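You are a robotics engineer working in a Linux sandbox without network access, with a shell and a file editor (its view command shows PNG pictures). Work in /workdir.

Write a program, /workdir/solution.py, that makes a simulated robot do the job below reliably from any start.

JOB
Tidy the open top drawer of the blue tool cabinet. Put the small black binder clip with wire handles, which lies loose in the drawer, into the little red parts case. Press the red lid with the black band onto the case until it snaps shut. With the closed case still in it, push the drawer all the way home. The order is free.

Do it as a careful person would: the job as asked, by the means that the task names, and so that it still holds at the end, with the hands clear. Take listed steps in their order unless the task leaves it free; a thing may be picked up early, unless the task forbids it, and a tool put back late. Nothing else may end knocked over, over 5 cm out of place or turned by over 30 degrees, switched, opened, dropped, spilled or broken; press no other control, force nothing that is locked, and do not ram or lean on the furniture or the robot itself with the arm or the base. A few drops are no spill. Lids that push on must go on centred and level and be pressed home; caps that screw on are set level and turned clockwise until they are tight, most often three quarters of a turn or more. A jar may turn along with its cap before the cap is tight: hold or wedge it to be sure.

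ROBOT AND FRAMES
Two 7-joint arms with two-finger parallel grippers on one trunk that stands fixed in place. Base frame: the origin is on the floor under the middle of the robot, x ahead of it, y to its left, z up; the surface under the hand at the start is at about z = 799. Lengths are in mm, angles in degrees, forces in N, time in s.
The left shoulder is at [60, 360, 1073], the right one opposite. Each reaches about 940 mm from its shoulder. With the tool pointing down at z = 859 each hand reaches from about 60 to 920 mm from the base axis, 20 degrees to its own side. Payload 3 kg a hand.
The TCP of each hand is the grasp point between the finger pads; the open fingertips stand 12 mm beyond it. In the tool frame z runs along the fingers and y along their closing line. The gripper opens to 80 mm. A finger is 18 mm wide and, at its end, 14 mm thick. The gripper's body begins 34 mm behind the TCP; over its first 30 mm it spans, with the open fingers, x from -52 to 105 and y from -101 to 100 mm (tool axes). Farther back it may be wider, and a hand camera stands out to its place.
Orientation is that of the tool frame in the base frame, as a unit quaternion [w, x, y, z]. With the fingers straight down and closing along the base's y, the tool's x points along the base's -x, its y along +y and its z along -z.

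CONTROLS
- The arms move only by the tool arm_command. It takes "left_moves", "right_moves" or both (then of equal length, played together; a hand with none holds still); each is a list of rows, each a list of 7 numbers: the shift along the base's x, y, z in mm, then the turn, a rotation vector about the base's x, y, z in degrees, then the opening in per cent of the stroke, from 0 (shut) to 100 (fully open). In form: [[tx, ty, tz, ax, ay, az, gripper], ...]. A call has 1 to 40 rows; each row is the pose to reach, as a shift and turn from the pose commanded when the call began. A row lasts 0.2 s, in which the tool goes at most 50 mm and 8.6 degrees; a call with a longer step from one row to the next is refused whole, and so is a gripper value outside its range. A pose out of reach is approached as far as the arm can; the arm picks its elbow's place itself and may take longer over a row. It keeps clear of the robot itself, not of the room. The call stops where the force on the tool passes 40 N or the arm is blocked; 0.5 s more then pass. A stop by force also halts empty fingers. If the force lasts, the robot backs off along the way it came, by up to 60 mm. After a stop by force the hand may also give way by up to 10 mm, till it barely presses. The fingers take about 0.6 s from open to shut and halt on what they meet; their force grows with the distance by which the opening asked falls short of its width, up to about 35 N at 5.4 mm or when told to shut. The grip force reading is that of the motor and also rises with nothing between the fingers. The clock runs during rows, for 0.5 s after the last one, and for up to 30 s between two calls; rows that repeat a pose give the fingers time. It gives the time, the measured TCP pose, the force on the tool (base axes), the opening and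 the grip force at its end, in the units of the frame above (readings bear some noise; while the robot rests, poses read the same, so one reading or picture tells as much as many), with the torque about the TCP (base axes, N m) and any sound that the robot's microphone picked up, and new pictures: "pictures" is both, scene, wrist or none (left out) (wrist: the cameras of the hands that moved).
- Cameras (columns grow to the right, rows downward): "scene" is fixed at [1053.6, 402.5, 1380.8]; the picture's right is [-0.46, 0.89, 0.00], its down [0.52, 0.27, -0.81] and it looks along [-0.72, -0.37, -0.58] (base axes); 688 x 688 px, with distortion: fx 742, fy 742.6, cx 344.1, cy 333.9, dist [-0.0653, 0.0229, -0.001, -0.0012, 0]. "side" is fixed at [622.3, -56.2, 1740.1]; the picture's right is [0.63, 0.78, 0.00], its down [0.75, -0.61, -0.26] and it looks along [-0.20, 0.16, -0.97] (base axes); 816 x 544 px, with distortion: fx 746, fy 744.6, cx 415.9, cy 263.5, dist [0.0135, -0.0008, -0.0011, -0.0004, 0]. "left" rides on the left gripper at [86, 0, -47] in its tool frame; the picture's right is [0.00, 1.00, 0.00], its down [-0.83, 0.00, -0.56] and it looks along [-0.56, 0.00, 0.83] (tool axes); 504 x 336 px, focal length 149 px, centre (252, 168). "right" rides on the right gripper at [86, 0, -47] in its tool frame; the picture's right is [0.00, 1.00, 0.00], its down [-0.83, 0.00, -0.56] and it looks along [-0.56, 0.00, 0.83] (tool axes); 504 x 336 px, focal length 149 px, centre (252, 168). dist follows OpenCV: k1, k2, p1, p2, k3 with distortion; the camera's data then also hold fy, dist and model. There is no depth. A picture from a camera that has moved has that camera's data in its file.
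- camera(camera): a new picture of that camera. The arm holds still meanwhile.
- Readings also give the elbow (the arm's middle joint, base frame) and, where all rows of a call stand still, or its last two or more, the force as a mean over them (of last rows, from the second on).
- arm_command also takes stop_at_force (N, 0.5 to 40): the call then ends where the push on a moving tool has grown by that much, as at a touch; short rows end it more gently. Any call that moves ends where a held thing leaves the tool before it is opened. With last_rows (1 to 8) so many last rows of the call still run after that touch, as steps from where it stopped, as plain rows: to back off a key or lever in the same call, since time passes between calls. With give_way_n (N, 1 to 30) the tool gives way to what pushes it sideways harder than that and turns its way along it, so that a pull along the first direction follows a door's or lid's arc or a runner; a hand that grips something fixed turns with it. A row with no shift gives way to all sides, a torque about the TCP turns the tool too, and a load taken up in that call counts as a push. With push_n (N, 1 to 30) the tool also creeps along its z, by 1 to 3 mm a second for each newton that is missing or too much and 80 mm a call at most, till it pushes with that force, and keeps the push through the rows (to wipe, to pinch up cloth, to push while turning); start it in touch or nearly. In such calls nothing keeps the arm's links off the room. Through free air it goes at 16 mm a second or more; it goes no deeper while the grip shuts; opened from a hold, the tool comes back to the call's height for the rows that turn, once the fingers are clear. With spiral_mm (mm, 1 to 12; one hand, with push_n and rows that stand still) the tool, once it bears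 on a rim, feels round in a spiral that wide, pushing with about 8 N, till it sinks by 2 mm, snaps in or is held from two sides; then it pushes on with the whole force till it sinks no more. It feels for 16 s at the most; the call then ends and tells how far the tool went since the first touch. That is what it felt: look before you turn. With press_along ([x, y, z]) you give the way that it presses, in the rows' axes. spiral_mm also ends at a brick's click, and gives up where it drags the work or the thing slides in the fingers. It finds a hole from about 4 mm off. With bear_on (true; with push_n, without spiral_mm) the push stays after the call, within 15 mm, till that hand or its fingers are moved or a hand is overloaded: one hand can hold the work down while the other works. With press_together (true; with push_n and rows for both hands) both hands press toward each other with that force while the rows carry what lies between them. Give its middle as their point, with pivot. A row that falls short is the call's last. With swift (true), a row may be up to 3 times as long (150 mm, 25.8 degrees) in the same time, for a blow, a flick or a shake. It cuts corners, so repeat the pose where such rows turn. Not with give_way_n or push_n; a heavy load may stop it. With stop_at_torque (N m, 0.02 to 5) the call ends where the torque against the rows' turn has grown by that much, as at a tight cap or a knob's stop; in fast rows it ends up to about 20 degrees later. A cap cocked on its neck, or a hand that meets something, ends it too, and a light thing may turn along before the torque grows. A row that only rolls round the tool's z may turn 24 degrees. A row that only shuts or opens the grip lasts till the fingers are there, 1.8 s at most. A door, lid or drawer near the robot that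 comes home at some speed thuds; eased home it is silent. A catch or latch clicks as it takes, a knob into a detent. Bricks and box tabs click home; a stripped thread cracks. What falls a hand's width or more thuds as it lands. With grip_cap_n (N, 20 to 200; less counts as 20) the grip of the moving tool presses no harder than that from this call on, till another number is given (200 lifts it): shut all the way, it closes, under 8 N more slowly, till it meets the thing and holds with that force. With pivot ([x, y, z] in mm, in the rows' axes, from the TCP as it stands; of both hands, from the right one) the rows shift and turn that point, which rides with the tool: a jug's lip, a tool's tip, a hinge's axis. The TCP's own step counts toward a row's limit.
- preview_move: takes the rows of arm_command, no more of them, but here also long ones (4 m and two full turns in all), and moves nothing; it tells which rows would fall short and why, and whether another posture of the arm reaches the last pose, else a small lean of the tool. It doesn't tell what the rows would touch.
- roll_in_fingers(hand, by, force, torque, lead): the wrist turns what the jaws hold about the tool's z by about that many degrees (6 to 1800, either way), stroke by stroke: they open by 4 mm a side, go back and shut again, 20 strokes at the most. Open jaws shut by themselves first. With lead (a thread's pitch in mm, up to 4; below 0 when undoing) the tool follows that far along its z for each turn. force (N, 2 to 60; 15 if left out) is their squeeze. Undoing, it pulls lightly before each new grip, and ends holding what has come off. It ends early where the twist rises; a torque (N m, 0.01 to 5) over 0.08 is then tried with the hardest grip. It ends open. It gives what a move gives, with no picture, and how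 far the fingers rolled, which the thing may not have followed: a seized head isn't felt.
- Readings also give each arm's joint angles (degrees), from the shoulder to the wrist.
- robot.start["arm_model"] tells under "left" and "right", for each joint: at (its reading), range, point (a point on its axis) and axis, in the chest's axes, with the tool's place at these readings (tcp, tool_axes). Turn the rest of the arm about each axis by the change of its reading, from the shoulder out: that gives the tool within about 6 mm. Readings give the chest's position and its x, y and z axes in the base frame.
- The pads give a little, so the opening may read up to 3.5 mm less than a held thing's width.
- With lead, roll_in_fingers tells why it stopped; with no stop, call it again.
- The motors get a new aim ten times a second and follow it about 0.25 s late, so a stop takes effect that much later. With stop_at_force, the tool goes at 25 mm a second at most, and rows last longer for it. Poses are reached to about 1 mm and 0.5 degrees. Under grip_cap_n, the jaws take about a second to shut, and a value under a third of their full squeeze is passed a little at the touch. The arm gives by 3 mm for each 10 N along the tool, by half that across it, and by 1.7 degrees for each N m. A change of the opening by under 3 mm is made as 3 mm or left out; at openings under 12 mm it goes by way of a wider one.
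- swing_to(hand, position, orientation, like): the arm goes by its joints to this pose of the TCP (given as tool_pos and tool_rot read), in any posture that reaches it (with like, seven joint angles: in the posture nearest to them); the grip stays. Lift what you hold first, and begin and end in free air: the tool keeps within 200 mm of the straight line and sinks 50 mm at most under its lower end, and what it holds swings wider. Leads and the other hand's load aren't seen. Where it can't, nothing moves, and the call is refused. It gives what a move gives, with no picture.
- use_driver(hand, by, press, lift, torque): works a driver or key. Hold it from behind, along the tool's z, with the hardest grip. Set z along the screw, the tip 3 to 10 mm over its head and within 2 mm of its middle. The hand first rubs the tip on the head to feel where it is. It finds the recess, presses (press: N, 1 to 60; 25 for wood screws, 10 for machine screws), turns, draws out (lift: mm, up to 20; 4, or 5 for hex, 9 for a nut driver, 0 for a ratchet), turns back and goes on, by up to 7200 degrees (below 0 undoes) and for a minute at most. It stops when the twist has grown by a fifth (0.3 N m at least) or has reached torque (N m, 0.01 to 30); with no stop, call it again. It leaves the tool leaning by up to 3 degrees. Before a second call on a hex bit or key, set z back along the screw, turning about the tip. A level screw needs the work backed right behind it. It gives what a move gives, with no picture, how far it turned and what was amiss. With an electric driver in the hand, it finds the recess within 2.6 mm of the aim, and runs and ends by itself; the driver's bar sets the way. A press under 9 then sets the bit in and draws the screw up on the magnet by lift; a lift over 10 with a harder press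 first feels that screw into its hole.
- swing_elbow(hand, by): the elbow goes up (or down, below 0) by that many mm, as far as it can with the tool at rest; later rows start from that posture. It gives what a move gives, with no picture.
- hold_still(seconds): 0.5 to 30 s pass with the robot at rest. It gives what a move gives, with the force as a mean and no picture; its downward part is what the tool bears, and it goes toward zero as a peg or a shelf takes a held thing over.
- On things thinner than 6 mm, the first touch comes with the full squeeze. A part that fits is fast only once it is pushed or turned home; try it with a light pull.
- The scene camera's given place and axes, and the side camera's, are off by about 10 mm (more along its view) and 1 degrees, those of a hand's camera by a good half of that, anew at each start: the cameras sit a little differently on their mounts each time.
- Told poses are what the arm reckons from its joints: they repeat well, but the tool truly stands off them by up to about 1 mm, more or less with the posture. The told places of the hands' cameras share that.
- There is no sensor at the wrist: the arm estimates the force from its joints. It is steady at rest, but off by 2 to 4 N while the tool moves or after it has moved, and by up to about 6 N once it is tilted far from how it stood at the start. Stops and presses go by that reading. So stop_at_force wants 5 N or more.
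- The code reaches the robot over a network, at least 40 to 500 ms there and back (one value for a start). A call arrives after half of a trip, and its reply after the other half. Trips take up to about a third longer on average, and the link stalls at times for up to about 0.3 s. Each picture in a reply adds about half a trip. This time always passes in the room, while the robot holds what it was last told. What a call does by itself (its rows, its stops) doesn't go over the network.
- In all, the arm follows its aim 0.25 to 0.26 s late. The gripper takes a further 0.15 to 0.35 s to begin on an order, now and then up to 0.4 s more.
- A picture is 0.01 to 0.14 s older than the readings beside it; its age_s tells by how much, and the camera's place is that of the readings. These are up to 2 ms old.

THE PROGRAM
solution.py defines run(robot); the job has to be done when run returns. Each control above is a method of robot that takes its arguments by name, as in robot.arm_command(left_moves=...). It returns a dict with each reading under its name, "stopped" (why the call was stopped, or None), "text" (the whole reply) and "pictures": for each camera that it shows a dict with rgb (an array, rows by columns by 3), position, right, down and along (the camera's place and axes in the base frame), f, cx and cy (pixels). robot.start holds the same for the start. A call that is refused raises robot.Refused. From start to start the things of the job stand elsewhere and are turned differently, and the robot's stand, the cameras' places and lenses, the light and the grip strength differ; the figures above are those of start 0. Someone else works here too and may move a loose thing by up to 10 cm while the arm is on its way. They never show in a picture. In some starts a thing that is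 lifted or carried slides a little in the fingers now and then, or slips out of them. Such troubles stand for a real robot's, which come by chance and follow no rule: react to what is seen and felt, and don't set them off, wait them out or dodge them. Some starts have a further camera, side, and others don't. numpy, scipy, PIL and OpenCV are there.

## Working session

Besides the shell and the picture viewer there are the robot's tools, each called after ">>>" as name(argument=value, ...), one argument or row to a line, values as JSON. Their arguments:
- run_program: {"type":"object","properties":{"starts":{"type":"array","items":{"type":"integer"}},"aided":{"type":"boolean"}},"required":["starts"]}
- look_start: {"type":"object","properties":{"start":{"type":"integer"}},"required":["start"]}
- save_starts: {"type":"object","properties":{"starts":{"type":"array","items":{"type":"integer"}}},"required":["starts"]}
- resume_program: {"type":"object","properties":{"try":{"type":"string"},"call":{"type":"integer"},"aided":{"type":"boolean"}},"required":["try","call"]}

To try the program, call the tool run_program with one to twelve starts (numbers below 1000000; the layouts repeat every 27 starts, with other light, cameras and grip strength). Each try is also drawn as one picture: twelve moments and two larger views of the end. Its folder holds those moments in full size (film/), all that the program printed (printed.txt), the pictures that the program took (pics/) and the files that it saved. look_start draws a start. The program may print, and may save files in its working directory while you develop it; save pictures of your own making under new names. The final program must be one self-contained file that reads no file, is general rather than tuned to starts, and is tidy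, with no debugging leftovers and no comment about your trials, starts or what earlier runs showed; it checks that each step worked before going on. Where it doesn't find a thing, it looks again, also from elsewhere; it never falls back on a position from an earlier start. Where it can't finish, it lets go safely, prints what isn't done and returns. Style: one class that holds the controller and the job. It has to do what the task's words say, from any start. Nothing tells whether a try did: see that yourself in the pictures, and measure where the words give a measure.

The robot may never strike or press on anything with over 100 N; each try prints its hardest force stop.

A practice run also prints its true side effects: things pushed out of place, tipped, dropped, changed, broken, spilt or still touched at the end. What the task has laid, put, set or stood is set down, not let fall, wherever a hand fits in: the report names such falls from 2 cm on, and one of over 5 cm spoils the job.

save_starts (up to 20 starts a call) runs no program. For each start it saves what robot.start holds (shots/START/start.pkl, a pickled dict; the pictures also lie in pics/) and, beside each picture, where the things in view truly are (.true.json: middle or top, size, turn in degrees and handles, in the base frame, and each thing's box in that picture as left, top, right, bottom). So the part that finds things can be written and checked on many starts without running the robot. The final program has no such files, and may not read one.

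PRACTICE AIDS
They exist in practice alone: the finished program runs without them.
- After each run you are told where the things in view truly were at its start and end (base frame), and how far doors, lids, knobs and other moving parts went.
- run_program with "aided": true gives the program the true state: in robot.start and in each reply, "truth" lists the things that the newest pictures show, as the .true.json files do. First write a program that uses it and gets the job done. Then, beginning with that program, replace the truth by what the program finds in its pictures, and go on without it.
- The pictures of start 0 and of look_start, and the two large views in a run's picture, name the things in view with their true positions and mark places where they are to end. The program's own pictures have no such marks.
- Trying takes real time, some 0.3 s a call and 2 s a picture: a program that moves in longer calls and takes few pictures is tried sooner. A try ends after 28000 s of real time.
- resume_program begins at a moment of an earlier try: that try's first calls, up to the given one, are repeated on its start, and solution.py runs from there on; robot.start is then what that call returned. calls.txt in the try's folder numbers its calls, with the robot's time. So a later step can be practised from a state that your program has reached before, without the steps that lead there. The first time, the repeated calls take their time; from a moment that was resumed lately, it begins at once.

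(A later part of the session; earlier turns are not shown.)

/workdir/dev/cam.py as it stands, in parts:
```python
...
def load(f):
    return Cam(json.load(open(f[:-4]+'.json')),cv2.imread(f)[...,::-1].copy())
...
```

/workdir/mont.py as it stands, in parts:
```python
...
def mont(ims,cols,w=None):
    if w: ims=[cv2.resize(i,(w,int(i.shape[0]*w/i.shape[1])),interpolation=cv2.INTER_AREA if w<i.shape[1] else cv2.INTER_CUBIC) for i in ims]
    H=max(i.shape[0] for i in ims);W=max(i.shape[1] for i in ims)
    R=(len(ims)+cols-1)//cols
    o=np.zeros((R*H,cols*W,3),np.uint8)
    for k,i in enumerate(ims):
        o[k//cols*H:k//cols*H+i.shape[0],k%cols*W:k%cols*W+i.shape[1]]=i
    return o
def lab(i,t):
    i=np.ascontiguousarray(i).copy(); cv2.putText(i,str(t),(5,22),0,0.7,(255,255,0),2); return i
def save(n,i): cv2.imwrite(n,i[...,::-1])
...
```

```bash
cd /workdir && cat dev/part_3_job.py
```

```text
    # ------------------------------------------------------------------ ways to take hold

    def tip_pose(self, point, yaw, pitch):
        """Pose whose pads flank the point, with the lowest corner of the fingertips at its height."""
        sin, cos = np.sin(np.radians(pitch)), np.cos(np.radians(pitch))
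        back = self.turned((6 * sin, 0, self.TIP * cos + self.FINGER_HALF_WIDTH * abs(sin)), yaw)
        return np.r_[point + back, yaw, pitch, 0]

    @staticmethod
    def lean_cost(pitch):
        return 0.5 * pitch if pitch > 0 else -0.8 * pitch

    def grips(self, name, place):
        """Options for gripping a thing, with the width that the jaws should then read."""
        if name == "clip":
            spots = [((0, self.CLIP_BODY_Y, 3), 90 + skew, 32, 58, abs(skew)) for skew in (0, -15, 15)]
            pitches = (0, 10, 20, 30, -10, -20)
        elif name == "lid":
            spots = [((0, 0, 3), 0, 52, opening, cost) for opening, cost in ((76, 0), (66, 10))]
            pitches = (0, 10, 20, -10)
        else:
            spots = [((x, 0, 22), 0, 50, 70, abs(x) / 3) for x in (0, -25, 25)]
            spots += [((x, 0, 27), 90, 3, 22, 15) for x in (-43.5, 43.5)]
            spots += [((x, y, 27), 0, 3, 20, 25) for x in (0, -22, 22) for y in (-23.5, 23.5)]
            pitches = (0, 15, 30, 42, -15, -25)
        return [SimpleNamespace(pose=self.tip_pose(self.from_frame(place, spot), place[3] + yaw + flip, pitch),
                                opening=opening, width=width, cost=cost + self.lean_cost(pitch))
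                for (spot, yaw, width, opening, cost), flip, pitch in product(spots, (0, 180), pitches)]

    def load_balls(self, name, place, pose):
        """Balls in the tool frame that outline a thing at its place, held with this pose."""
        low, high = self.outline(name)
        points = np.array(list(product(*map(np.linspace, low, high, (5, 4, 2)))))
        return np.c_[(self.from_frame(place, points) - pose[:3]) @ self.tool_axes(pose), np.zeros(len(points))]

    def carried(self, pose, place, to):
        """The pose that takes a thing, held with the given pose, from its place to another."""
        return np.r_[self.from_frame(to, self.into_frame(place, pose[:3])), pose[3] + to[3] - place[3], pose[4:]]

    def deliveries(self, name, grip, place, case):
        """Options for bringing the clip or the lid, held as in grip, to the mouth of the case."""
        rim = self.SIZE["case"][2]
        if name == "lid":
            poses = [(self.carried(grip.pose, place, case + [0, 0, rim, flip]), 0) for flip in (0, 180)]
        else:
            ahead = np.sign(self.into_frame(grip.pose[:4], place[:3])[0])
            spot = np.array([ahead * self.CLIP_BODY_Y, 0, rim + 2])
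            poses = [(self.tip_pose(self.from_frame(case + [0, 0, 0, flip], spot), case[3] + flip,
                                    grip.pose[4] + nod), abs(nod))
                     for flip in (0, 180) for nod in (0, -12, 12)]
        return [SimpleNamespace(pose=pose, opening=grip.width + 12, cost=cost) for pose, cost in poses]

    def plan_delivery(self, name, grip, place):
        return self.best(self.deliveries(name, grip, place, self.things["case"]), touch=("case",),
                         hands=(grip.hand,), load=self.load_balls(name, place, grip.pose), rise=28)

    def plan_grips(self, name, hands=HANDS):
        return self.plans(self.grips(name, self.things[name]), touch=(name, "floor"), hands=hands, rise=65)

    def plan_transfer(self, name):
        """A grip on the clip or the lid from which it can also be brought to the case."""
        place = self.things[name]
        for grip in islice(self.plan_grips(name), 10):
            if self.plan_delivery(name, grip, place):
                return grip
        return None

    # ------------------------------------------------------------------ handling

    def close_in(self, name, plan):
        """Come down over a thing in two stages, looking at it. Gives the pose for where it lies now."""
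        planned = self.things[name]
        self.approach(plan)
        pose = plan.pose
        for share in (1.0, 0.45):
            self.travel(plan.hand, [pose + share * (plan.hover - plan.pose)])
            place = self.confirm(name, plan.hand)
            place[3] = planned[3] + self.wrap(place[3] - planned[3], 360 if name == "clip" else 180)
            pose = self.carried(plan.pose, planned, place)
            room = self.hand_room(pose, plan.opening, (name, "floor"))[0]
            if abs(place - planned).max() > 12 or room < self.MARGIN - 2:
                self.travel(plan.hand, [plan.hover])
                raise RuntimeError(f"the {name} does not lie where it was expected")
        self.set_grip(plan.hand, plan.opening)
        return pose

    def pick_up(self, name, grip, lift):
        """Grip a thing and lift it. Gives the place that it was taken from."""
        hand = grip.hand
        way = grip.hover - grip.pose
        grip.pose = self.close_in(name, grip)
        self.move(hand, grip.pose, stop_at_force=8)
        self.set_grip(hand, 0)
        if not -4 < self.gap(hand) - grip.width < 3 or self.gap(hand) < 0.7:
            self.set_grip(hand, grip.opening)
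            self.move(hand, grip.pose + way, 15)
            raise RuntimeError(f"the {name} was not gripped properly")
        place = self.things.pop(name)
        self.held = (name, grip, place)
        self.arms[hand].load = self.load_balls(name, place, grip.pose)
        self.move(hand, grip.pose + way * lift / way[2], 12)
        self.check_load(name, grip)
        return place

    def check_load(self, name, grip):
        if abs(self.gap(grip.hand) - grip.width) > 4 or self.gap(grip.hand) < 0.7:
            raise RuntimeError(f"the {name} has slipped out of the fingers")

    def let_go(self, hand, opening, way):
        self.set_grip(hand, opening)
        self.arms[hand].load = None
        self.move(hand, self.arms[hand].pose + way, 15)

    def put_back(self, name, grip, place):
        """Set a held thing down where it was taken from."""
        option = SimpleNamespace(pose=grip.pose, opening=grip.width, cost=0)
        plan = self.best([option], touch=("floor",), hands=(grip.hand,), load=self.arms[grip.hand].load, rise=40)
        if plan is not None:
            self.approach(plan)
            self.slide(grip.hand, plan.pose, stop_at_force=6)
            self.let_go(grip.hand, grip.opening, plan.hover - plan.pose)
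            self.things[name] = place

    def bring_to_case(self, name, grip, place):
        """Carry the held thing to just over the case, following the case if it is moved."""
        for _ in range(3):
            planned = self.things["case"]
            plan = self.plan_delivery(name, grip, place)
            if plan is None:
                break
            self.approach(plan)
            self.check_load(name, grip)
            case = self.confirm("case", grip.hand)
            case[3] = planned[3] + self.wrap(case[3] - planned[3], 180)
            if abs(case - planned).max() < 5:
                plan.pose, plan.hover = (self.carried(pose, planned, case) for pose in (plan.pose, plan.hover))
                return plan
        raise RuntimeError(f"the case cannot be reached with the {name} in hand")

    def room_for(self, name, places):
        """For each of a thing's possible places, its distance from the walls and the other things."""
        low, high = self.outline(name)
        points = np.array(list(product(np.linspace(low[0], high[0], 5), np.linspace(low[1], high[1], 4), [6])))
        points = self.from_frame(np.asarray(places)[:, None], points)
        boxes = [box for key, box in self.obstacles().items() if key not in (name, "floor")]
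        return self.room_around(np.dstack([points, np.zeros(points.shape[:2])]), boxes)

    def free_shifts(self, name):
        """Shifts that would take a thing to open floor near the case, the best first."""
        place = self.things[name]
        case_v = self.into_frame(self.drawer, self.things["case"][:3])[1]
        goal = self.from_frame(self.drawer, (self.face / 2, np.clip(case_v, -150, 150), 0))
        now = min(self.room_for(name, [place])[0], 4)

        def demerit(shift):
            rooms = self.room_for(name, [place + np.r_[share * shift, 0] for share in np.linspace(0.1, 1, 10)])
            u, v, _ = self.into_frame(self.drawer, place[:3] + shift)
            cramped = max(abs(u - self.face / 2) - 35, 0) + max(abs(v) - 180, 0) + max(35 - rooms[-1], 0)
            return (cramped + 0.25 * np.linalg.norm((place[:3] + shift - goal)[:2])
                    + 0.2 * np.linalg.norm(shift) + 20 * max(now - rooms.min(), 0))

        return sorted((self.turned((length, 0, 0), self.drawer[3] + bearing)
                       for length in (40, 70, 100, 130) for bearing in range(0, 360, 20)), key=demerit)

    def pinches(self, place):
        """Options for pinching the clip from any side, by its wires or by its body."""
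        points = np.vstack([points for _, points, _ in self.clip_lines(self.stance)])
        anchors = np.array([(0, 0, 34), (0, 0, 2)] if self.stance == "standing" else [(0, 17, 1.5), (0, -15, 1.5)])
        options = []
        for anchor, yaw in product(anchors, range(0, 360, 10)):
            local = self.turned(points - anchor, -yaw)
            span = local[abs(local[:, 0]) < 15, 1]
            point = anchor + self.turned((0, (span.min() + span.max()) / 2, 0), yaw)
            options += [SimpleNamespace(pose=self.tip_pose(self.from_frame(place, point), place[3] + yaw, pitch),
                                        opening=min(np.ceil(np.ptp(span) / 10) * 10 + 20, self.STROKE), pinch=True,
                                        cost=0.7 * abs(self.wrap(yaw, 90)) + 0.6 * self.lean_cost(pitch))
                        for pitch in (0, 15, 30, 42, -15, -25)]
        return options

    def presses(self, name, place):
        """Options for setting the shut fingertips, or one open finger's tip, on top of a thing."""
        if name == "clip":
            spots = [((0, 14, 6), 0), ((0, -12, 11), 12), ((-10, -14, 12), 24), ((10, -14, 12), 24),
                     ((-12, -21, 16), 40), ((12, -21, 16), 40)]
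        else:
            spots = [((0, 0, 13), 0), ((0, -16, 13), 10), ((0, 16, 13), 10), ((-30, 0, 11), 20), ((30, 0, 11), 20)]
        options = []
        for (spot, cost), yaw, pitch, side in product(spots, range(0, 360, 15), (0, 15, 30, 45, -15, -25), (0, -1, 1)):
            pose = np.r_[self.from_frame(place, spot), self.drawer[3] + yaw, pitch, 0]
            tip = (-self.FINGER_HALF_WIDTH * np.sign(pitch), side * (self.STROKE + self.FINGER_THICKNESS) / 2, self.TIP)
            pose[:3] -= self.tool_axes(pose) @ tip
            options.append(SimpleNamespace(pose=pose, opening=self.STROKE * abs(side), pinch=False,
                                           cost=60 + cost + 0.6 * self.lean_cost(pitch) + 25 * abs(side)))
        return options

    def draw_out(self, name):
        """Draw the clip or the lid to open floor, pinched or under a fingertip, in a new way each time."""
        place = self.things[name]
        options = self.pinches(place) if name == "clip" else []
        if name == "lid" or self.stance == "lying":
            options += self.presses(name, place)
        for option in options:
            option.cost += self.chance.uniform(0, 20 * self.draws)
        self.draws += 1
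        for shift in self.free_shifts(name)[:16:2]:
            for option in options:
                option.onward = [np.r_[shift, 0, 0, 0]]
            plan = self.best(options, touch=(name, "floor"), rise=65, tries=12)
            if plan is not None:
                break
        else:
            self.shift_case(away_from=place)
            return
        hand, arm = plan.hand, self.arms[plan.hand]
        pose = self.close_in(name, plan)
        if plan.pinch:
            self.slide(hand, pose, stop_at_force=8)
            self.set_grip(hand, 0, grip_cap_n=20)
            self.slide(hand, arm.pose + np.r_[shift + [0, 0, 2], 0, 0, 0], 10)
            self.set_grip(hand, plan.opening, grip_cap_n=200)
        else:
            self.move(hand, self.raised(pose, 12), stop_at_force=8)
            if not self.slide(hand, self.raised(pose, -4), 3, stop_at_force=5):
                self.slide(hand, arm.pose + np.r_[shift + [0, 0, -1.5], 0, 0, 0], 6)
        self.things.pop(name)
        self.withdraw(hand)
        self.find(name, near=place + np.r_[shift, 0])

    def lay_down(self):
        """Tip over a clip that has come to stand on its spine or on its side."""
        place = self.things["clip"]
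        height = 0.7 * self.size["clip"][2]
        options = []
        for heading, yaw, pitch in product((90, -90, 60, -60, 120, -120), range(0, 360, 30), (0, 20, 40, -20)):
            way = self.turned((1, 0, 0), place[3] + heading)
            room = self.room_for("clip", [place + np.r_[45 * way, 0]])[0]
            start = self.tip_pose(place[:3] - 34 * way + [0, 0, height], place[3] + yaw, pitch)
            options.append(SimpleNamespace(pose=start, opening=0, onward=[np.r_[55 * way, 0, 0, 0]],
                                           cost=abs(abs(heading) - 90) + max(50 - room, 0) + self.lean_cost(pitch)))
        plan = self.best(options, touch=("clip",), rise=45)
        if plan is None:
            self.draw_out("clip")
        else:
            self.stroke("clip", plan)

    def stroke(self, name, plan):
        """Lower the fingertips beside or into a thing, move it along with them and find it again."""
        pose, way = self.close_in(name, plan), plan.onward[0]
        self.move(plan.hand, pose, stop_at_force=8)
        self.slide(plan.hand, pose + way, 6)
        self.slide(plan.hand, self.arms[plan.hand].pose - 7 * way / np.linalg.norm(way))
        place = self.things.pop(name)
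        self.withdraw(plan.hand)
        self.find(name, near=place + 0.8 * way[:4])

    def withdraw(self, hand, height=45.0):
        """Lift the hand clear of the things on the floor, by the roomier of two ways."""
        arm = self.arms[hand]
        goals = [self.raised(arm.pose, height), arm.pose - np.r_[height * self.tool_axes(arm.pose)[:, 2], 0, 0, 0]]
        rooms = self.hand_room(goals, arm.opening, boxes=self.furniture())
        self.move(hand, goals[int(rooms[0] < min(rooms[1], self.MARGIN))], 15)

    def roomy_places(self, away_from):
        """Places for the case at which the lid can be put on, those nearest to its home first."""
        home = self.home_of_case()
        places = np.array([home + np.r_[self.turned((du, dv, 0), self.drawer[3]), turn] for du, dv, turn in product(
            range(-168, 169, 12), range(-240, 241, 12), (0, -10, 10, -20, 20))])
        u, v, _ = self.into_frame(self.drawer, places[:, :3]).T
        cost = np.linalg.norm(places[:, :2] - home[:2], axis=1) + 1.2 * abs(places[:, 3] - home[3])
        inside = (abs(u - self.face / 2) < 105) & (abs(v) < 230)
        if away_from is not None:
            now = np.linalg.norm((self.things["case"] - away_from)[:2])
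            inside &= np.linalg.norm((places - away_from)[:, :2], axis=1) > now + 60
        places = places[inside][np.argsort(cost[inside])]
        places = places[self.room_for("case", places) > 24]
        grips = [grip for hand in self.HANDS for grip in islice(self.plan_grips("lid", (hand,)), 2)]
        tried = []
        for place in places:
            if len(tried) < 25 and all(abs(place - other).max() > 18 for other in tried):
                hands = self.hands_with_room(place)
                tried += [place] if hands else []
                with self.supposing("case", place):
                    fits = any(self.plan_delivery("lid", grip, self.things["lid"]) for grip in grips if grip.hand in hands)
                if fits:
                    yield place

    def hands_with_room(self, case):
        """The hands that would have ample room and reach over the case at this place."""
        top = self.from_frame(case, (0, 0, self.SIZE["case"][2] + 3))
        poses = np.array([self.tip_pose(top, case[3] + flip, pitch) for flip in (0, 180) for pitch in (0, 10)])
        roomy = poses[self.hand_room(poses, 66, boxes=self.furniture()) > 12]
        return [hand for hand in self.HANDS if any(self.aimed(hand, pose)[1] < 20 for pose in roomy)]

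    def shift_case(self, away_from=None):
        """Set the case down where the lid can be put on; if it cannot be gripped, hook it out first."""
        start = self.things["case"]
        grips = list(islice(self.plan_grips("case"), 5))
        places = list(islice(self.roomy_places(away_from), 5 if grips else 0))
        for place in places:
            place[3] = start[3] + self.wrap(place[3] - start[3], 180)
        grip = next((grip for place in places for grip in grips if self.plan_set_down(grip, start, place)), None)
        if grip is None:
            self.hook_case()
            return
        start = self.pick_up("case", grip, 22)
        for place in places:
            plan = self.plan_set_down(grip, start, place)
            if plan is not None:
                self.approach(plan)
                self.check_load("case", grip)
                self.slide(grip.hand, plan.pose, stop_at_force=6)
                self.let_go(grip.hand, grip.opening, (plan.hover - plan.pose) * 2)
                self.find("case", near=place)
                return
        raise RuntimeError("there is no way to set the case down")

    def hook_case(self):
        """Draw the case toward open floor with the shut fingertips inside it."""
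        case = self.things["case"]
        for shift in self.free_shifts("case")[:16:2]:
            way = np.r_[shift * (min(np.linalg.norm(shift), 50) + 18) / np.linalg.norm(shift), 0, 0, 0]
            options = [SimpleNamespace(pose=self.tip_pose(self.from_frame(case, (x, 0, 26)), self.drawer[3] + yaw, pitch),
                                       opening=0, onward=[way], cost=abs(x) + self.lean_cost(pitch))
                       for x, yaw, pitch in product((0, -20, 20), range(0, 360, 15), (0, 15, 30, -15))]
            plan = self.best(options, touch=("case",), rise=45, tries=12)
            if plan is not None:
                self.stroke("case", plan)
                return
        raise RuntimeError("there is no way to move the case to a place with more room")

    def home_of_case(self):
        return np.r_[self.from_frame(self.drawer, self.case_home[:3]), self.drawer[3] + self.case_home[3]]

    def return_case(self):
        """Push the shut case back toward where it stood at first, square on one of its sides."""
        case, home = self.things["case"], self.home_of_case()
        gap = home[:3] - self.turned((self.JOLT, 0, 0), self.drawer[3]) - case[:3]
        twist = self.wrap(home[3] - case[3], 180)
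        self.done["case"] = bool(np.linalg.norm(gap) < 35 and abs(twist) < 24)
        if self.done["case"]:
            return
        options = []
        for quarter, share in product(range(4), (1.0, 0.75, 0.5)):
            heading = case[3] + np.clip(twist, -25, 25) + 90 * quarter
            ahead, aside, _ = self.turned(gap, -heading)
            ahead = max(share * ahead - 4, 10)
            shift = self.turned((ahead, np.clip(aside, -0.25 * ahead, 0.25 * ahead), 0), heading)
            if self.room_for("case", [case + np.r_[shift, twist]])[0] < 4 or gap @ shift < -200:
                continue
            corners = np.array(list(product((-45, 45), (-25, 25), [0])))
            behind = self.turned(corners, case[3] - heading)[:, 0].min() - 28
            way = np.r_[shift + self.turned((14, 0, 0), heading), 0, 0, 0]
            pushers = [(0, 0, 14)] + [(0, offset, 36) for offset in (0, -14, 14)] * (quarter % 2)
            pushers += [(skew, 0, 0) for skew in (-20, 20, -40, 40, -60, 60)]
            for (skew, offset, opening), (flip, pitch) in product(pushers, ((0, -15), (0, -24), (180, 15), (180, 28), (180, 40))):
                pose = self.tip_pose(case[:3] + self.turned((behind, offset, 4), heading), heading + skew + flip, pitch)
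                cost = 2 * np.linalg.norm(gap - shift) + abs(pitch) / 3 + abs(skew) + abs(offset) - opening / 3
                options.append(SimpleNamespace(pose=pose, opening=opening, onward=[way], cost=cost))
        plan = self.best(options, touch=("case", "floor"), rise=62)
        if plan is None:
            raise RuntimeError("the case cannot be pushed back to its place")
        self.stroke("case", plan)

    def plan_set_down(self, grip, start, place):
        option = SimpleNamespace(pose=self.carried(grip.pose, start, place), opening=grip.opening, cost=0)
        with self.supposing("case", None):
            return self.best([option], touch=("floor",), hands=(grip.hand,),
                             load=self.load_balls("case", start, grip.pose), rise=22)

    @contextmanager
    def supposing(self, name, place):
        """Plan for a while as if a thing stood at another place, or were away."""
        things = self.things
        self.things = {key: value for key, value in (things | {name: place}).items() if value is not None}
        try:
            yield
        finally:
            self.things = things

    # ------------------------------------------------------------------ the job

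    def prepare_case(self):
        """See to it that the lid can be taken and brought to the case. Gives that grip, if it can."""
        grip = self.plan_transfer("lid")
        if grip is None:
            if next(self.plan_grips("lid"), None) is None:
                self.draw_out("lid")
            else:
                self.shift_case()
        return grip

    def stow_clip(self):
        if self.prepare_case() is None:
            return
        if self.stance != "lying":
            self.lay_down()
            return
        grip = self.plan_transfer("clip")
        if grip is None:
            self.draw_out("clip")
            return
        place = self.pick_up("clip", grip, 65)
        plan = self.bring_to_case("clip", grip, place)
        self.move(grip.hand, plan.hover, 15)
        self.slide(grip.hand, plan.pose, stop_at_force=6)
        if self.measured(grip.hand)[2] - plan.pose[2] > 5:
            self.move(grip.hand, plan.hover, 15)
            raise RuntimeError("the clip does not go into the case")
        self.let_go(grip.hand, plan.opening, (plan.hover - plan.pose) * 1.5)
        self.done["clip"] = self.clip_is_stowed()

    def fit_lid(self):
        grip = self.prepare_case()
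        if grip is None:
            return
        hand = grip.hand
        place = self.pick_up("lid", grip, 65)
        for nudge in ((0, 0), (0, 0), (2, 0), (-2, 0), (0, 2), (0, -2)):
            plan = self.bring_to_case("lid", grip, place)
            seat = self.seat_pose(plan, grip, place) + np.r_[self.turned((*nudge, 0), plan.pose[3]), 0, 0, 0]
            if self.press_on(hand, seat):
                self.let_go(hand, plan.opening, (plan.hover - plan.pose) * 1.5)
                self.size["case"] = (*self.SIZE["lid"][:2], self.SIZE["case"][2] + self.SIZE["lid"][2])
                self.done["lid"] = self.lid_is_on()
                return
            self.move(hand, plan.hover, 10)
        raise RuntimeError("the lid does not snap on")

    def press_on(self, hand, seat):
        """Lower the lid onto its seat and press harder step by step. Tells whether it snapped."""
        arm = self.arms[hand]
        near = self.raised(seat, 5)
        self.move(hand, near, stop_at_force=8)
        self.slide(hand, arm.pose + near - self.measured(hand))
        self.sounds.clear()
        self.slide(hand, self.raised(arm.pose, -14), 2, stop_at_force=5)
        touch = self.measured(hand)
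        for _ in range(10):
            drift = np.r_[(self.measured(hand) - touch)[:2], 0, 0, 0, 0]
            pressing = self.slide(hand, self.raised(arm.pose - drift, -3), 1.5, rest=2)
            print("   press", self.reading[hand + "_contact_force"], self.measured(hand) - touch, self.sounds)
            if self.heard("snap") or not pressing:
                break
        self.slide(hand, self.raised(self.measured(hand), 0.5), 5)
        return self.heard("snap")

    def shut_drawer(self):
        """Push the drawer home by its handle, the hand leaning back from the oven."""
        front = self.DRAWER["handle"][0][0]
        travel = self.face - self.DRAWER["panel"][0][0]
        cabinet = {name: box for name, box in self.furniture().items() if name in self.CABINET}
        options = [SimpleNamespace(pose=np.r_[self.from_frame(self.drawer, (front - 32, v, 921)),
                                              self.drawer[3] + yaw, pitch, 0],
                                   opening=0, cost=abs(v) / 10 + abs(pitch + 22) + abs(self.wrap(yaw, 180)))
                   for v in (0, -80, 80, -160, 160) for yaw, sign in ((0, -1), (-180, 1))
                   for pitch in (sign * 22, sign * 15, sign * 32)]
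        stroke = np.r_[self.turned((1, 0, 0), self.drawer[3]), 0, 0, 0]
        for plan in self.plans(options, rise=50):
            path = self.between([plan.pose, plan.pose + stroke * (travel + 22)])
            track = self.follow(plan.hand, self.joints(plan.hand),
                                np.vstack([self.between([self.arms[plan.hand].pose, *plan.stops, plan.pose]), path]))
            if (track is not None and self.hand_room(path, 0, boxes=cabinet).min() > self.MARGIN
                    and self.arm_room(plan.hand, track[-len(path):], cabinet).min() > self.ARM_MARGIN):
                break
        else:
            raise RuntimeError("no hand can push the drawer home")
        hand = plan.hand
        self.approach(plan)
        self.move(hand, plan.pose, 15)
        lead = (self.finger_balls(0, 1)[:, :3] @ self.tool_axes(plan.pose).T @ stroke[:3]).max() + 2
        home = plan.pose + stroke * (travel + 32 - lead)
        self.sounds.clear()
        self.slide(hand, plan.pose + stroke * 40, 5)
        self.slide(hand, home - stroke * 45, 12)
        self.slide(hand, home - stroke * 8, 4)
        self.slide(hand, home + stroke * 5, 2, stop_at_force=10)
        short = (home - self.measured(hand)) @ stroke
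        print("   shut", short, self.sounds)
        self.move(hand, self.arms[hand].pose - stroke * 60, 15)
        self.drawer[:3] += stroke[:3] * (travel - max(short, 0))
        self.face -= travel - max(short, 0)
        self.things.clear()
        self.done["drawer"] = bool(short < 4)

    def recover(self):
        """After a setback: put down what is held, draw the hands back and forget what may have moved."""
        for hand, arm in self.arms.items():
            if arm.load is not None and self.gap(hand) > 0.7:
                self.put_back(*self.held)
            arm.load = None
        for name in ("case", "lid", "clip"):
            self.find(name)

    def run(self):
        self.survey()
        case = self.things["case"]
        self.case_home = np.r_[self.into_frame(self.drawer, case[:3]), case[3] - self.drawer[3]]
        for _ in range(24):
            try:
                if not self.done["clip"]:
                    self.stow_clip()
                elif not self.done["lid"]:
                    self.fit_lid()
                elif not self.done["case"]:
                    self.return_case()
                elif not self.done["drawer"]:
                    self.shut_drawer()
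            except RuntimeError as setback:
                print("setback:", setback)
                self.recover()
        print(self.done)


def run(robot):
    DrawerTidier(robot).run()
```

```bash
cd /workdir && cat dev/aided.py dev/cam.py; cat t9.py t11.py show.sh
```

```text
import sys,pickle,time,traceback
from core import *
np.set_printoptions(precision=1,suppress=True,linewidth=160)
NAMES={'binder clip':'clip','red fuse case':'case','fuse case lid':'lid'}
class Rec:
    """records all replies"""
    def __init__(s,robot):
        s.r=robot; s.start=robot.start; s.Refused=robot.Refused; s.T={}; s.log=[]; s.rec('start',{},robot.start)
    def rec(s,n,k,r):
        for t in r.get('truth') or []: s.T[t['name']]=t
        s.log.append((n,k,r,dict(s.T)))
        for l in r['text'].split('\n'):
            if 'leant' in l or l.startswith('heard'): print('   [%d] !!'%(len(s.log)-1),l)
        if r.get('stopped') and 'as was asked' not in r['stopped']: print('   [%d] !!'%(len(s.log)-1),r['stopped'][:130])
        return r
    def __getattr__(s,n): return lambda **k: s.rec(n,k,getattr(s.r,n)(**k))
class Verbose:
    def where(s,p): return np.r_[s.into_frame(s.drawer,p[:3]),p[3]-s.drawer[3],p[4:]]
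    def say(s,*a): print('[%d t=%.0f]'%(len(s.robot.log)-1,s.reading['time']),*a)
    def pick_up(s,name,grip,*a):
        s.say('pick',name,grip.hand,s.where(grip.pose),'w',grip.width); return super().pick_up(name,grip,*a)
    def close_in(s,name,plan):
        if hasattr(plan,'onward'): s.say({True:'pinch',False:'drag',None:'stroke'}[getattr(plan,'pinch',None)],name,s.where(s.things[name]),plan.hand,s.where(plan.pose),'open',plan.opening,'by',s.turned(plan.onward[0][:3],-s.drawer[3]))
        return super().close_in(name,plan)
    def bring_to_case(s,*a):
        p=super().bring_to_case(*a); s.say('over case',s.where(s.things['case']),s.where(p.pose)); return p
    def lay_down(s):
        s.say('lay down',s.stance); return super().lay_down()
    def shut_drawer(s):
        s.say('shut'); return super().shut_drawer()
class Aided(Verbose,DrawerTidier):
    def true(s,name):
        t=s.robot.T[[k for k,v in NAMES.items() if v==name][0]]
        if name=='clip':
            h=t['foot_top_z'][1]-t['foot_top_z'][0]; s.stance='lying' if h<25 else 'side' if h<42 else 'standing'
            s.size['clip']={'lying':(32,53,17),'side':(17,53,32),'standing':(32,17,53)}[s.stance]
        return np.array([*t['centre'][:2],s.FLOOR,t['yaw']],float)
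    def true_drawer(s):
        d=s.robot.T['top tool cabinet drawer']; yaw=np.degrees(np.arctan2(-d['axis'][1],-d['axis'][0]))
        s.drawer=np.r_[np.array([*d['centre'][:2],0])+s.turned((-103,0,0),yaw),yaw]; s.face=d['now']-18.5
    def look(s,cam):
        s.robot.camera(camera=cam)
    def survey(s):
        s.true_drawer(); s.things={n:s.true(n) for n in('clip','case','lid')}
        s.say('start',*[f'{n} {s.where(p)[[0,1,3]]}' for n,p in s.things.items()])
        s.park('right'); s.say('views',len(s.tour('left'))); s.park('left')
        for c in ('scene','side'):
            if c in s.robot.start['pictures']: s.look(c)
        s.say('views',len(s.tour('right')))
        s.things={n:s.true(n) for n in('clip','case','lid')}
    def confirm(s,name,hand):
        s.look(hand); s.true_drawer(); s.things[name]=s.true(name); return s.things[name]
    def find(s,name,near=None):
        if name!='case' and s.done[name]: return
        for h in s.HANDS:
            if not s.arms[h].parked: s.look(h)
        s.true_drawer(); s.things[name]=s.true(name); s.say('found',name,s.where(s.things[name])[[0,1,3]],s.stance if name=='clip' else '')
    def active(s): return [h for h in s.HANDS if not s.arms[h].parked][0]
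    def clip_is_stowed(s):
        s.look(s.active()); t=s.robot.T['binder clip']; s.say('clip',t['foot_top_z'],s.into_frame(s.true('case'),s.true('clip')[:3]))
        ok=np.linalg.norm((s.true('clip')-s.true('case'))[:2])<25 and t['foot_top_z'][1]<835
        if not ok: s.find('clip')
        return ok
    def lid_is_on(s):
        s.look(s.active()); t=s.robot.T['fuse case lid']; s.say('lid',t['foot_top_z'],s.true('lid')-s.true('case')); return True
    def seat_pose(s,plan,grip,place):
        t=s.robot.T['fuse case lid']; off=np.array([*t['centre'][:2],t['foot_top_z'][0]])-s.measured(grip.hand)[:3]
        s.say('in hand',s.turned(off,-plan.pose[3]),t['tilt'])
        return np.r_[s.things['case'][:3]+[0,0,40]-off,plan.pose[3:]]
def go(robot,cls):
    import contextlib
    rec=Rec(robot); t0=time.process_time()
    with open('log.txt','w') as f, contextlib.redirect_stdout(f):
        try: cls(rec).run()
        except Exception: traceback.print_exc(file=sys.stdout)
    T=open('log.txt').read()
    print(T.strip().split('\n')[-1][:150],'| setbacks',T.count('setback'),'leant',T.count('leant'),'cpu %.0f s'%(time.process_time()-t0))
    pickle.dump(rec.log,open('log.pkl','wb'))
def resumed(robot,cls,run,call):
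    """controller for a resumed try (call = index in that run's log)"""
    L=pickle.load(open(f'/workdir/runs/{run}/log.pkl','rb'))
    rec=Rec(robot); rec.T=dict(L[call][3])|rec.T
    st=dict(L[0][2]); 
    for n,k,r,T in L[1:call+1]: st.update({a:b for a,b in r.items() if a!='pictures'})
    st.update({a:b for a,b in robot.start.items() if a!='pictures'}); rec.start=st
    c=cls(rec)
    for h in c.HANDS:
        p=c.measured(h); c.arms[h].pose=c.aimed(h,p)[0]; c.arms[h].parked=abs(p[1])>440 and p[2]>1100
    return c
import numpy as np, json, glob, cv2
from scipy.spatial.transform import Rotation as Rot
class Cam:
    def __init__(s,j,rgb=None):
        s.j=j; s.rgb=rgb; s.p0=np.array(j['position'],float); R=np.array([j['right'],j['down'],j['along']],float).T
        U,_,V=np.linalg.svd(R); s.R0=U@V; s.p=s.p0.copy(); s.R=s.R0.copy()
        s.f=np.array([j['f'],j.get('fy',j['f'])]); s.c=np.array([j['cx'],j['cy']],float)-.5; s.d=np.array(j.get('dist',np.zeros(5)),float)
    def fix(s,x):
        s.p=s.p0+s.R0@x[:3]; s.R=s.R0@Rot.from_rotvec(np.radians(x[3:6])).as_matrix(); return s
    def proj(s,P):
        q=(np.asarray(P,float)-s.p)@s.R; x=q[...,0]/q[...,2]; y=q[...,1]/q[...,2]; r=x*x+y*y
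        k1,k2,p1,p2,k3=s.d; k=1+r*(k1+r*(k2+r*k3))
        return np.stack([x*k+2*p1*x*y+p2*(r+2*x*x),y*k+p1*(r+2*y*y)+2*p2*x*y],-1)*s.f+s.c
    def depth(s,P): return (np.asarray(P,float)-s.p)@s.R[:,2]
    def ray(s,uv):
        uv=np.asarray(uv,float); K=np.array([[s.f[0],0,s.c[0]],[0,s.f[1],s.c[1]],[0,0,1]])
        n=cv2.undistortPoints(uv.reshape(-1,1,2),K,s.d).reshape(uv.shape)
        return np.concatenate([n,np.ones(n.shape[:-1]+(1,))],-1)@s.R.T
    def onz(s,uv,z):
        r=s.ray(uv); return s.p+r*((z-s.p[2])/r[...,2:])
def load(f):
    return Cam(json.load(open(f[:-4]+'.json')),cv2.imread(f)[...,::-1].copy())
def dots(c):
    g=c.rgb.min(2).astype(np.float32); bg=cv2.medianBlur(c.rgb.min(2),31).astype(np.float32)
    m=((g-bg>22)&(bg<110)).astype(np.uint8); n,l,st,ce=cv2.connectedComponentsWithStats(m)
    out=[]
    for i in range(1,n):
        x,y,w,h,a=st[i]
        if a<3 or a>500 or a<.55*w*h or max(w,h)>2.5*min(w,h) or x<2 or y<2 or x+w>g.shape[1]-3 or y+h>g.shape[0]-3: continue
        d=np.clip((g-bg)[y-2:y+h+2,x-2:x+w+2]-6,0,None); Y,X=np.mgrid[y-2:y+h+2,x-2:x+w+2]
        out.append([(d*X).sum()/d.sum(),(d*Y).sum()/d.sum()])
    return np.array(out).reshape(-1,2)
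import sys; sys.path.insert(0,'dev')
from aided import *
class R: pass
def ctl(run,call):
    L=pickle.load(open(f'runs/{run}/log.pkl','rb')); r=R(); st=dict(L[0][2])
    for n,k,x,T in L[1:call+1]: st.update({a:b for a,b in x.items() if a!='pictures'})
    r.start=st; r.T=L[call][3]; r.log=[0]; c=Aided(r); c.true_drawer(); return c
if __name__=='__main__':
  for call in (45,46,47):
    c=ctl('008_start7',call); j=c.joints('left'); B=c.arm_balls('left',j)
    print(call,j,c.where(c.measured('left')),c.face)
    if call!=46: continue
    P,A,tcp,tool=c.chain('left',j); print(c.into_frame(c.drawer,P)); print(c.turned(A,-c.drawer[3]).round(2))
    for b in B[6:]:
        d={n:c.distance(b[:3],x)-b[3] for n,x in c.furniture().items()}; n=min(d,key=d.get); print(c.into_frame(c.drawer,b[:3]),b[3],n,round(d[n],1))
import sys,pickle; sys.path.insert(0,'dev')
from cam import *; from mont import *
def crops(run,name='binder clip',maxd=150,half=45,out=250):
    L=pickle.load(open(f'runs/{run}/log.pkl','rb')); o=[]
    for i,(n,k,r,T) in enumerate(L):
        for cn,p in (r.get('pictures') or {}).items():
            if name not in T: continue
            c=Cam(p,p['rgb']); P=np.array(T[name]['centre'],float); d=c.depth(P)
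            if d<20 or d>maxd: continue
            u,v=c.proj(P)
            if not(20<u<p['rgb'].shape[1]-20 and 20<v<p['rgb'].shape[0]-20): continue
            s=out/(2*half*c.f[0]/d); M=np.array([[s,0,out/2-s*u],[0,s,out/2-s*v]])
            im=cv2.warpAffine(p['rgb'],M,(out,out),flags=cv2.INTER_CUBIC)
            o.append(lab((255*(im/255.)**0.6).astype(np.uint8),f'{i}{cn[0]} {d:.0f}'))
    return o
if __name__=='__main__':
    o=crops('010_start3',maxd=125)[:8]+crops('010_start0',maxd=125)[:5]+crops('008_start7',maxd=125)[2:5]
    save('viz/a.png',mont(o,4))
#!/bin/bash
for d in runs/$1_start*; do echo "== $d"; grep -v "press\|views\|heard\|in hand\|found lid\|over case\|\] shut" $d/log.txt | sed 's/  */ /g; s/ 799\.//' | cut -c1-${3:-150} | head -${2:-22}; done
```

```bash
cd /workdir && cat mont.py t2.py; ls shots/0 shots/0/pics; python3 -c "
import pickle
for s in range(20):
    S=pickle.load(open(f'shots/{s}/start.pkl','rb')); print(s,{k:(v['rgb'].shape[:2],[round(x) for x in v['position']],round(v['f'])) for k,v in S['pictures'].items()})
"; cat shots/0/pics/000_scene.true.json | head -c 3000
```

```text
import sys,pickle,numpy as np,cv2
def mont(ims,cols,w=None):
    if w: ims=[cv2.resize(i,(w,int(i.shape[0]*w/i.shape[1])),interpolation=cv2.INTER_AREA if w<i.shape[1] else cv2.INTER_CUBIC) for i in ims]
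    H=max(i.shape[0] for i in ims);W=max(i.shape[1] for i in ims)
    R=(len(ims)+cols-1)//cols
    o=np.zeros((R*H,cols*W,3),np.uint8)
    for k,i in enumerate(ims):
        o[k//cols*H:k//cols*H+i.shape[0],k%cols*W:k%cols*W+i.shape[1]]=i
    return o
def lab(i,t):
    i=np.ascontiguousarray(i).copy(); cv2.putText(i,str(t),(5,22),0,0.7,(255,255,0),2); return i
def save(n,i): cv2.imwrite(n,i[...,::-1])
if __name__=='__main__':
  for cam,w in(('scene',400),('side',400),('left',400),('right',400)):
    ims=[lab(pickle.load(open(f'shots/{s}/start.pkl','rb'))['pictures'][cam]['rgb'],s) for s in range(20)]
    print(cam,set(i.shape for i in ims))
    save(f'viz/m_{cam}.png',mont(ims,5,w))
from mont import *
import glob,sys
fs=sorted(glob.glob(sys.argv[1]))
cols=int(sys.argv[2]) if len(sys.argv)>2 else 4
w=int(sys.argv[3]) if len(sys.argv)>3 else None
ims=[lab((255*(cv2.imread(f)[...,::-1]/255.)**0.7).astype(np.uint8),f.split('/')[-1][:-4]) for f in fs]
save('viz/a.png',mont(ims,cols,w))
shots/0:
pics
start.pkl

shots/0/pics:
000_left.json
000_left.png
000_left.true.json
000_right.json
000_right.png
000_right.true.json
000_scene.json
000_scene.png
000_scene.true.json
000_side.json
000_side.png
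000_side.true.json
0 {'scene': ((688, 688), [1054, 402, 1381], 742), 'right': ((336, 504), [303, -132, 1185], 149), 'left': ((336, 504), [511, 354, 1183], 149), 'side': ((544, 816), [622, -56, 1740], 746)}
1 {'scene': ((688, 688), [1026, 382, 1396], 723), 'right': ((336, 504), [291, -160, 1238], 149), 'left': ((336, 504), [560, 268, 1167], 149), 'side': ((544, 816), [403, -46, 1747], 538)}
2 {'scene': ((688, 688), [200, -537, 1501], 761), 'right': ((336, 504), [418, -279, 1223], 149), 'left': ((336, 504), [374, 155, 1230], 149), 'side': ((544, 816), [164, 50, 1668], 648)}
3 {'scene': ((688, 688), [237, 668, 1383], 740), 'right': ((336, 504), [414, -115, 1135], 149), 'left': ((336, 504), [480, 283, 1135], 149), 'side': ((544, 816), [586, 180, 1701], 746)}
4 {'scene': ((688, 688), [106, -613, 1484], 792), 'right': ((336, 504), [454, -294, 1215], 149), 'left': ((336, 504), [379, 139, 1134], 149), 'side': ((544, 816), [-41, -224, 2044], 746)}
5 {'scene': ((688, 688), [251, 967, 1534], 881), 'right': ((336, 504), [548, -273, 1136], 149), 'left': ((336, 504), [473, 244, 1180], 149), 'side': ((544, 816), [308, -105, 1760], 746)}
6 {'scene': ((688, 688), [832, -425, 1458], 881), 'right': ((336, 504), [451, -209, 1205], 149), 'left': ((336, 504), [352, 210, 1194], 149), 'side': ((544, 816), [846, -51, 2022], 746)}
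7 {'scene': ((688, 688), [1013, -165, 1549], 735), 'right': ((336, 504), [518, -96, 1192], 149), 'left': ((336, 504), [396, 252, 1214], 149), 'side': ((544, 816), [746, 107, 2098], 746)}
8 {'scene': ((688, 688), [748, 416, 1591], 787), 'right': ((336, 504), [492, -226, 1168], 149), 'left': ((336, 504), [403, 274, 1183], 149), 'side': ((544, 816), [207, 142, 2052], 746)}
9 {'scene': ((688, 688), [952, 433, 1536], 704), 'right': ((336, 504), [319, -60, 1197], 149), 'left': ((336, 504), [478, 412, 1160], 149), 'side': ((544, 816), [558, 33, 1783], 675)}
10 {'scene': ((688, 688), [607, 531, 1415], 757), 'right': ((336, 504), [353, -205, 1184], 149), 'left': ((336, 504), [381, 134, 1149], 149), 'side': ((544, 816), [540, 124, 2049], 746)}
11 {'scene': ((688, 688), [1365, 465, 1620], 881), 'right': ((336, 504), [371, -166, 1178], 149), 'left': ((336, 504), [377, 237, 1184], 149), 'side': ((544, 816), [737, 229, 1714], 651)}
12 {'scene': ((688, 688), [989, 496, 1385], 743), 'right': ((336, 504), [383, -118, 1159], 149), 'left': ((336, 504), [439, 324, 1228], 149), 'side': ((544, 816), [608, 157, 1770], 746)}
13 {'scene': ((688, 688), [388, -642, 1360], 774), 'right': ((336, 504), [564, -251, 1179], 149), 'left': ((336, 504), [383, 219, 1142], 149), 'side': ((544, 816), [365, -118, 1704], 564)}
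14 {'scene': ((688, 688), [1039, 301, 1483], 714), 'right': ((336, 504), [369, -169, 1181], 149), 'left': ((336, 504), [442, 190, 1142], 149), 'side': ((544, 816), [490, -17, 1748], 583)}
15 {'scene': ((688, 688), [1041, 393, 1436], 708), 'right': ((336, 504), [317, -80, 1199], 149), 'left': ((336, 504), [380, 299, 1166], 149), 'side': ((544, 816), [516, 9, 1792], 746)}
16 {'scene': ((688, 688), [1060, 204, 1367], 768), 'right': ((336, 504), [346, -218, 1241], 149), 'left': ((336, 504), [465, 177, 1184], 149), 'side': ((544, 816), [346, -58, 1688], 558)}
17 {'scene': ((688, 688), [1043, 212, 1445], 737), 'right': ((336, 504), [411, -243, 1178], 149), 'left': ((336, 504), [467, 248, 1138], 149), 'side': ((544, 816), [423, -1, 1714], 557)}
18 {'scene': ((688, 688), [500, 737, 1367], 881), 'right': ((336, 504), [366, -173, 1229], 149), 'left': ((336, 504), [524, 312, 1141], 149), 'side': ((544, 816), [251, 162, 1758], 746)}
19 {'scene': ((688, 688), [1062, 265, 1423], 818), 'right': ((336, 504), [360, -191, 1225], 149), 'left': ((336, 504), [555, 214, 1225], 149), 'side': ((544, 816), [672, -78, 1733], 667)}
{"time_s": 0.0, "things": [{"name": "binder clip", "centre": [525.0, 198.0, 807.0], "size": [32.0, 53.0, 17.0], "yaw": -166.0, "tilt": 0, "foot_top_z": [799.0, 816.0], "box": [363, 443, 412, 476]}, {"name": "red fuse case", "centre": [736.0, 120.0, 819.0], "size": [90.0, 50.0, 40.0], "yaw": -170.0, "tilt": 0, "foot_top_z": [799.0, 839.0], "box": [163, 510, 258, 625]}, {"name": "top tool cabinet drawer", "centre": [531.0, 105.0, 841.0], "handles": [[423.0, 214.0, 912.0]], "moves": "slides", "axis": [-0.71, 0.71, 0.0], "now": 330.0, "shut_open": [0.0, 375.0], "box": [88, 201, 596, 692]}, {"name": "lab oven heat dial", "centre": [558.0, -148.0, 1032.0], "handles": [[559.0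, -149.0, 1032.0]], "moves": "turns", "axis": [0.71, -0.71, 0.0], "pivot": [566.0, -156.0, 1032.0], "now": 0.0, "shut_open": [0.0, 270.0], "box": [72, 195, 101, 231]}, {"name": "lab oven door", "centre": [681.0, -49.0, 1315.0], "handles": [[491.0, -145.0, 1315.0]], "moves": "turns", "axis": [0.0, 0.0, -1.0], "pivot": [851.0, 122.0, 1250.0], "now": 0.0, "shut_open": [0.0, 110.0], "box": [-16, -26, 110, 436]}, {"name": "fuse case lid", "centre": [445.0, -21.0, 806.0], "size": [92.0, 52.0, 14.0], "yaw": 45.0, "tilt": 0, "foot_top_z": [799.0, 812.0], "box": [229, 336, 284, 388]}]}
```

```bash
cd /workdir && python3 - <<'E'
import sys; sys.path.insert(0,'dev')
import pickle,numpy as np,cv2
from mont import *
o=[]
for s in range(20):
    S=pickle.load(open(f'shots/{s}/start.pkl','rb')); im=S['pictures']['scene']['rgb']; o.append(lab(cv2.resize(im,(380,380),interpolation=cv2.INTER_AREA),str(s)))
save('viz/a.png',mont(o,5))
E
```

```text
(no output)
```

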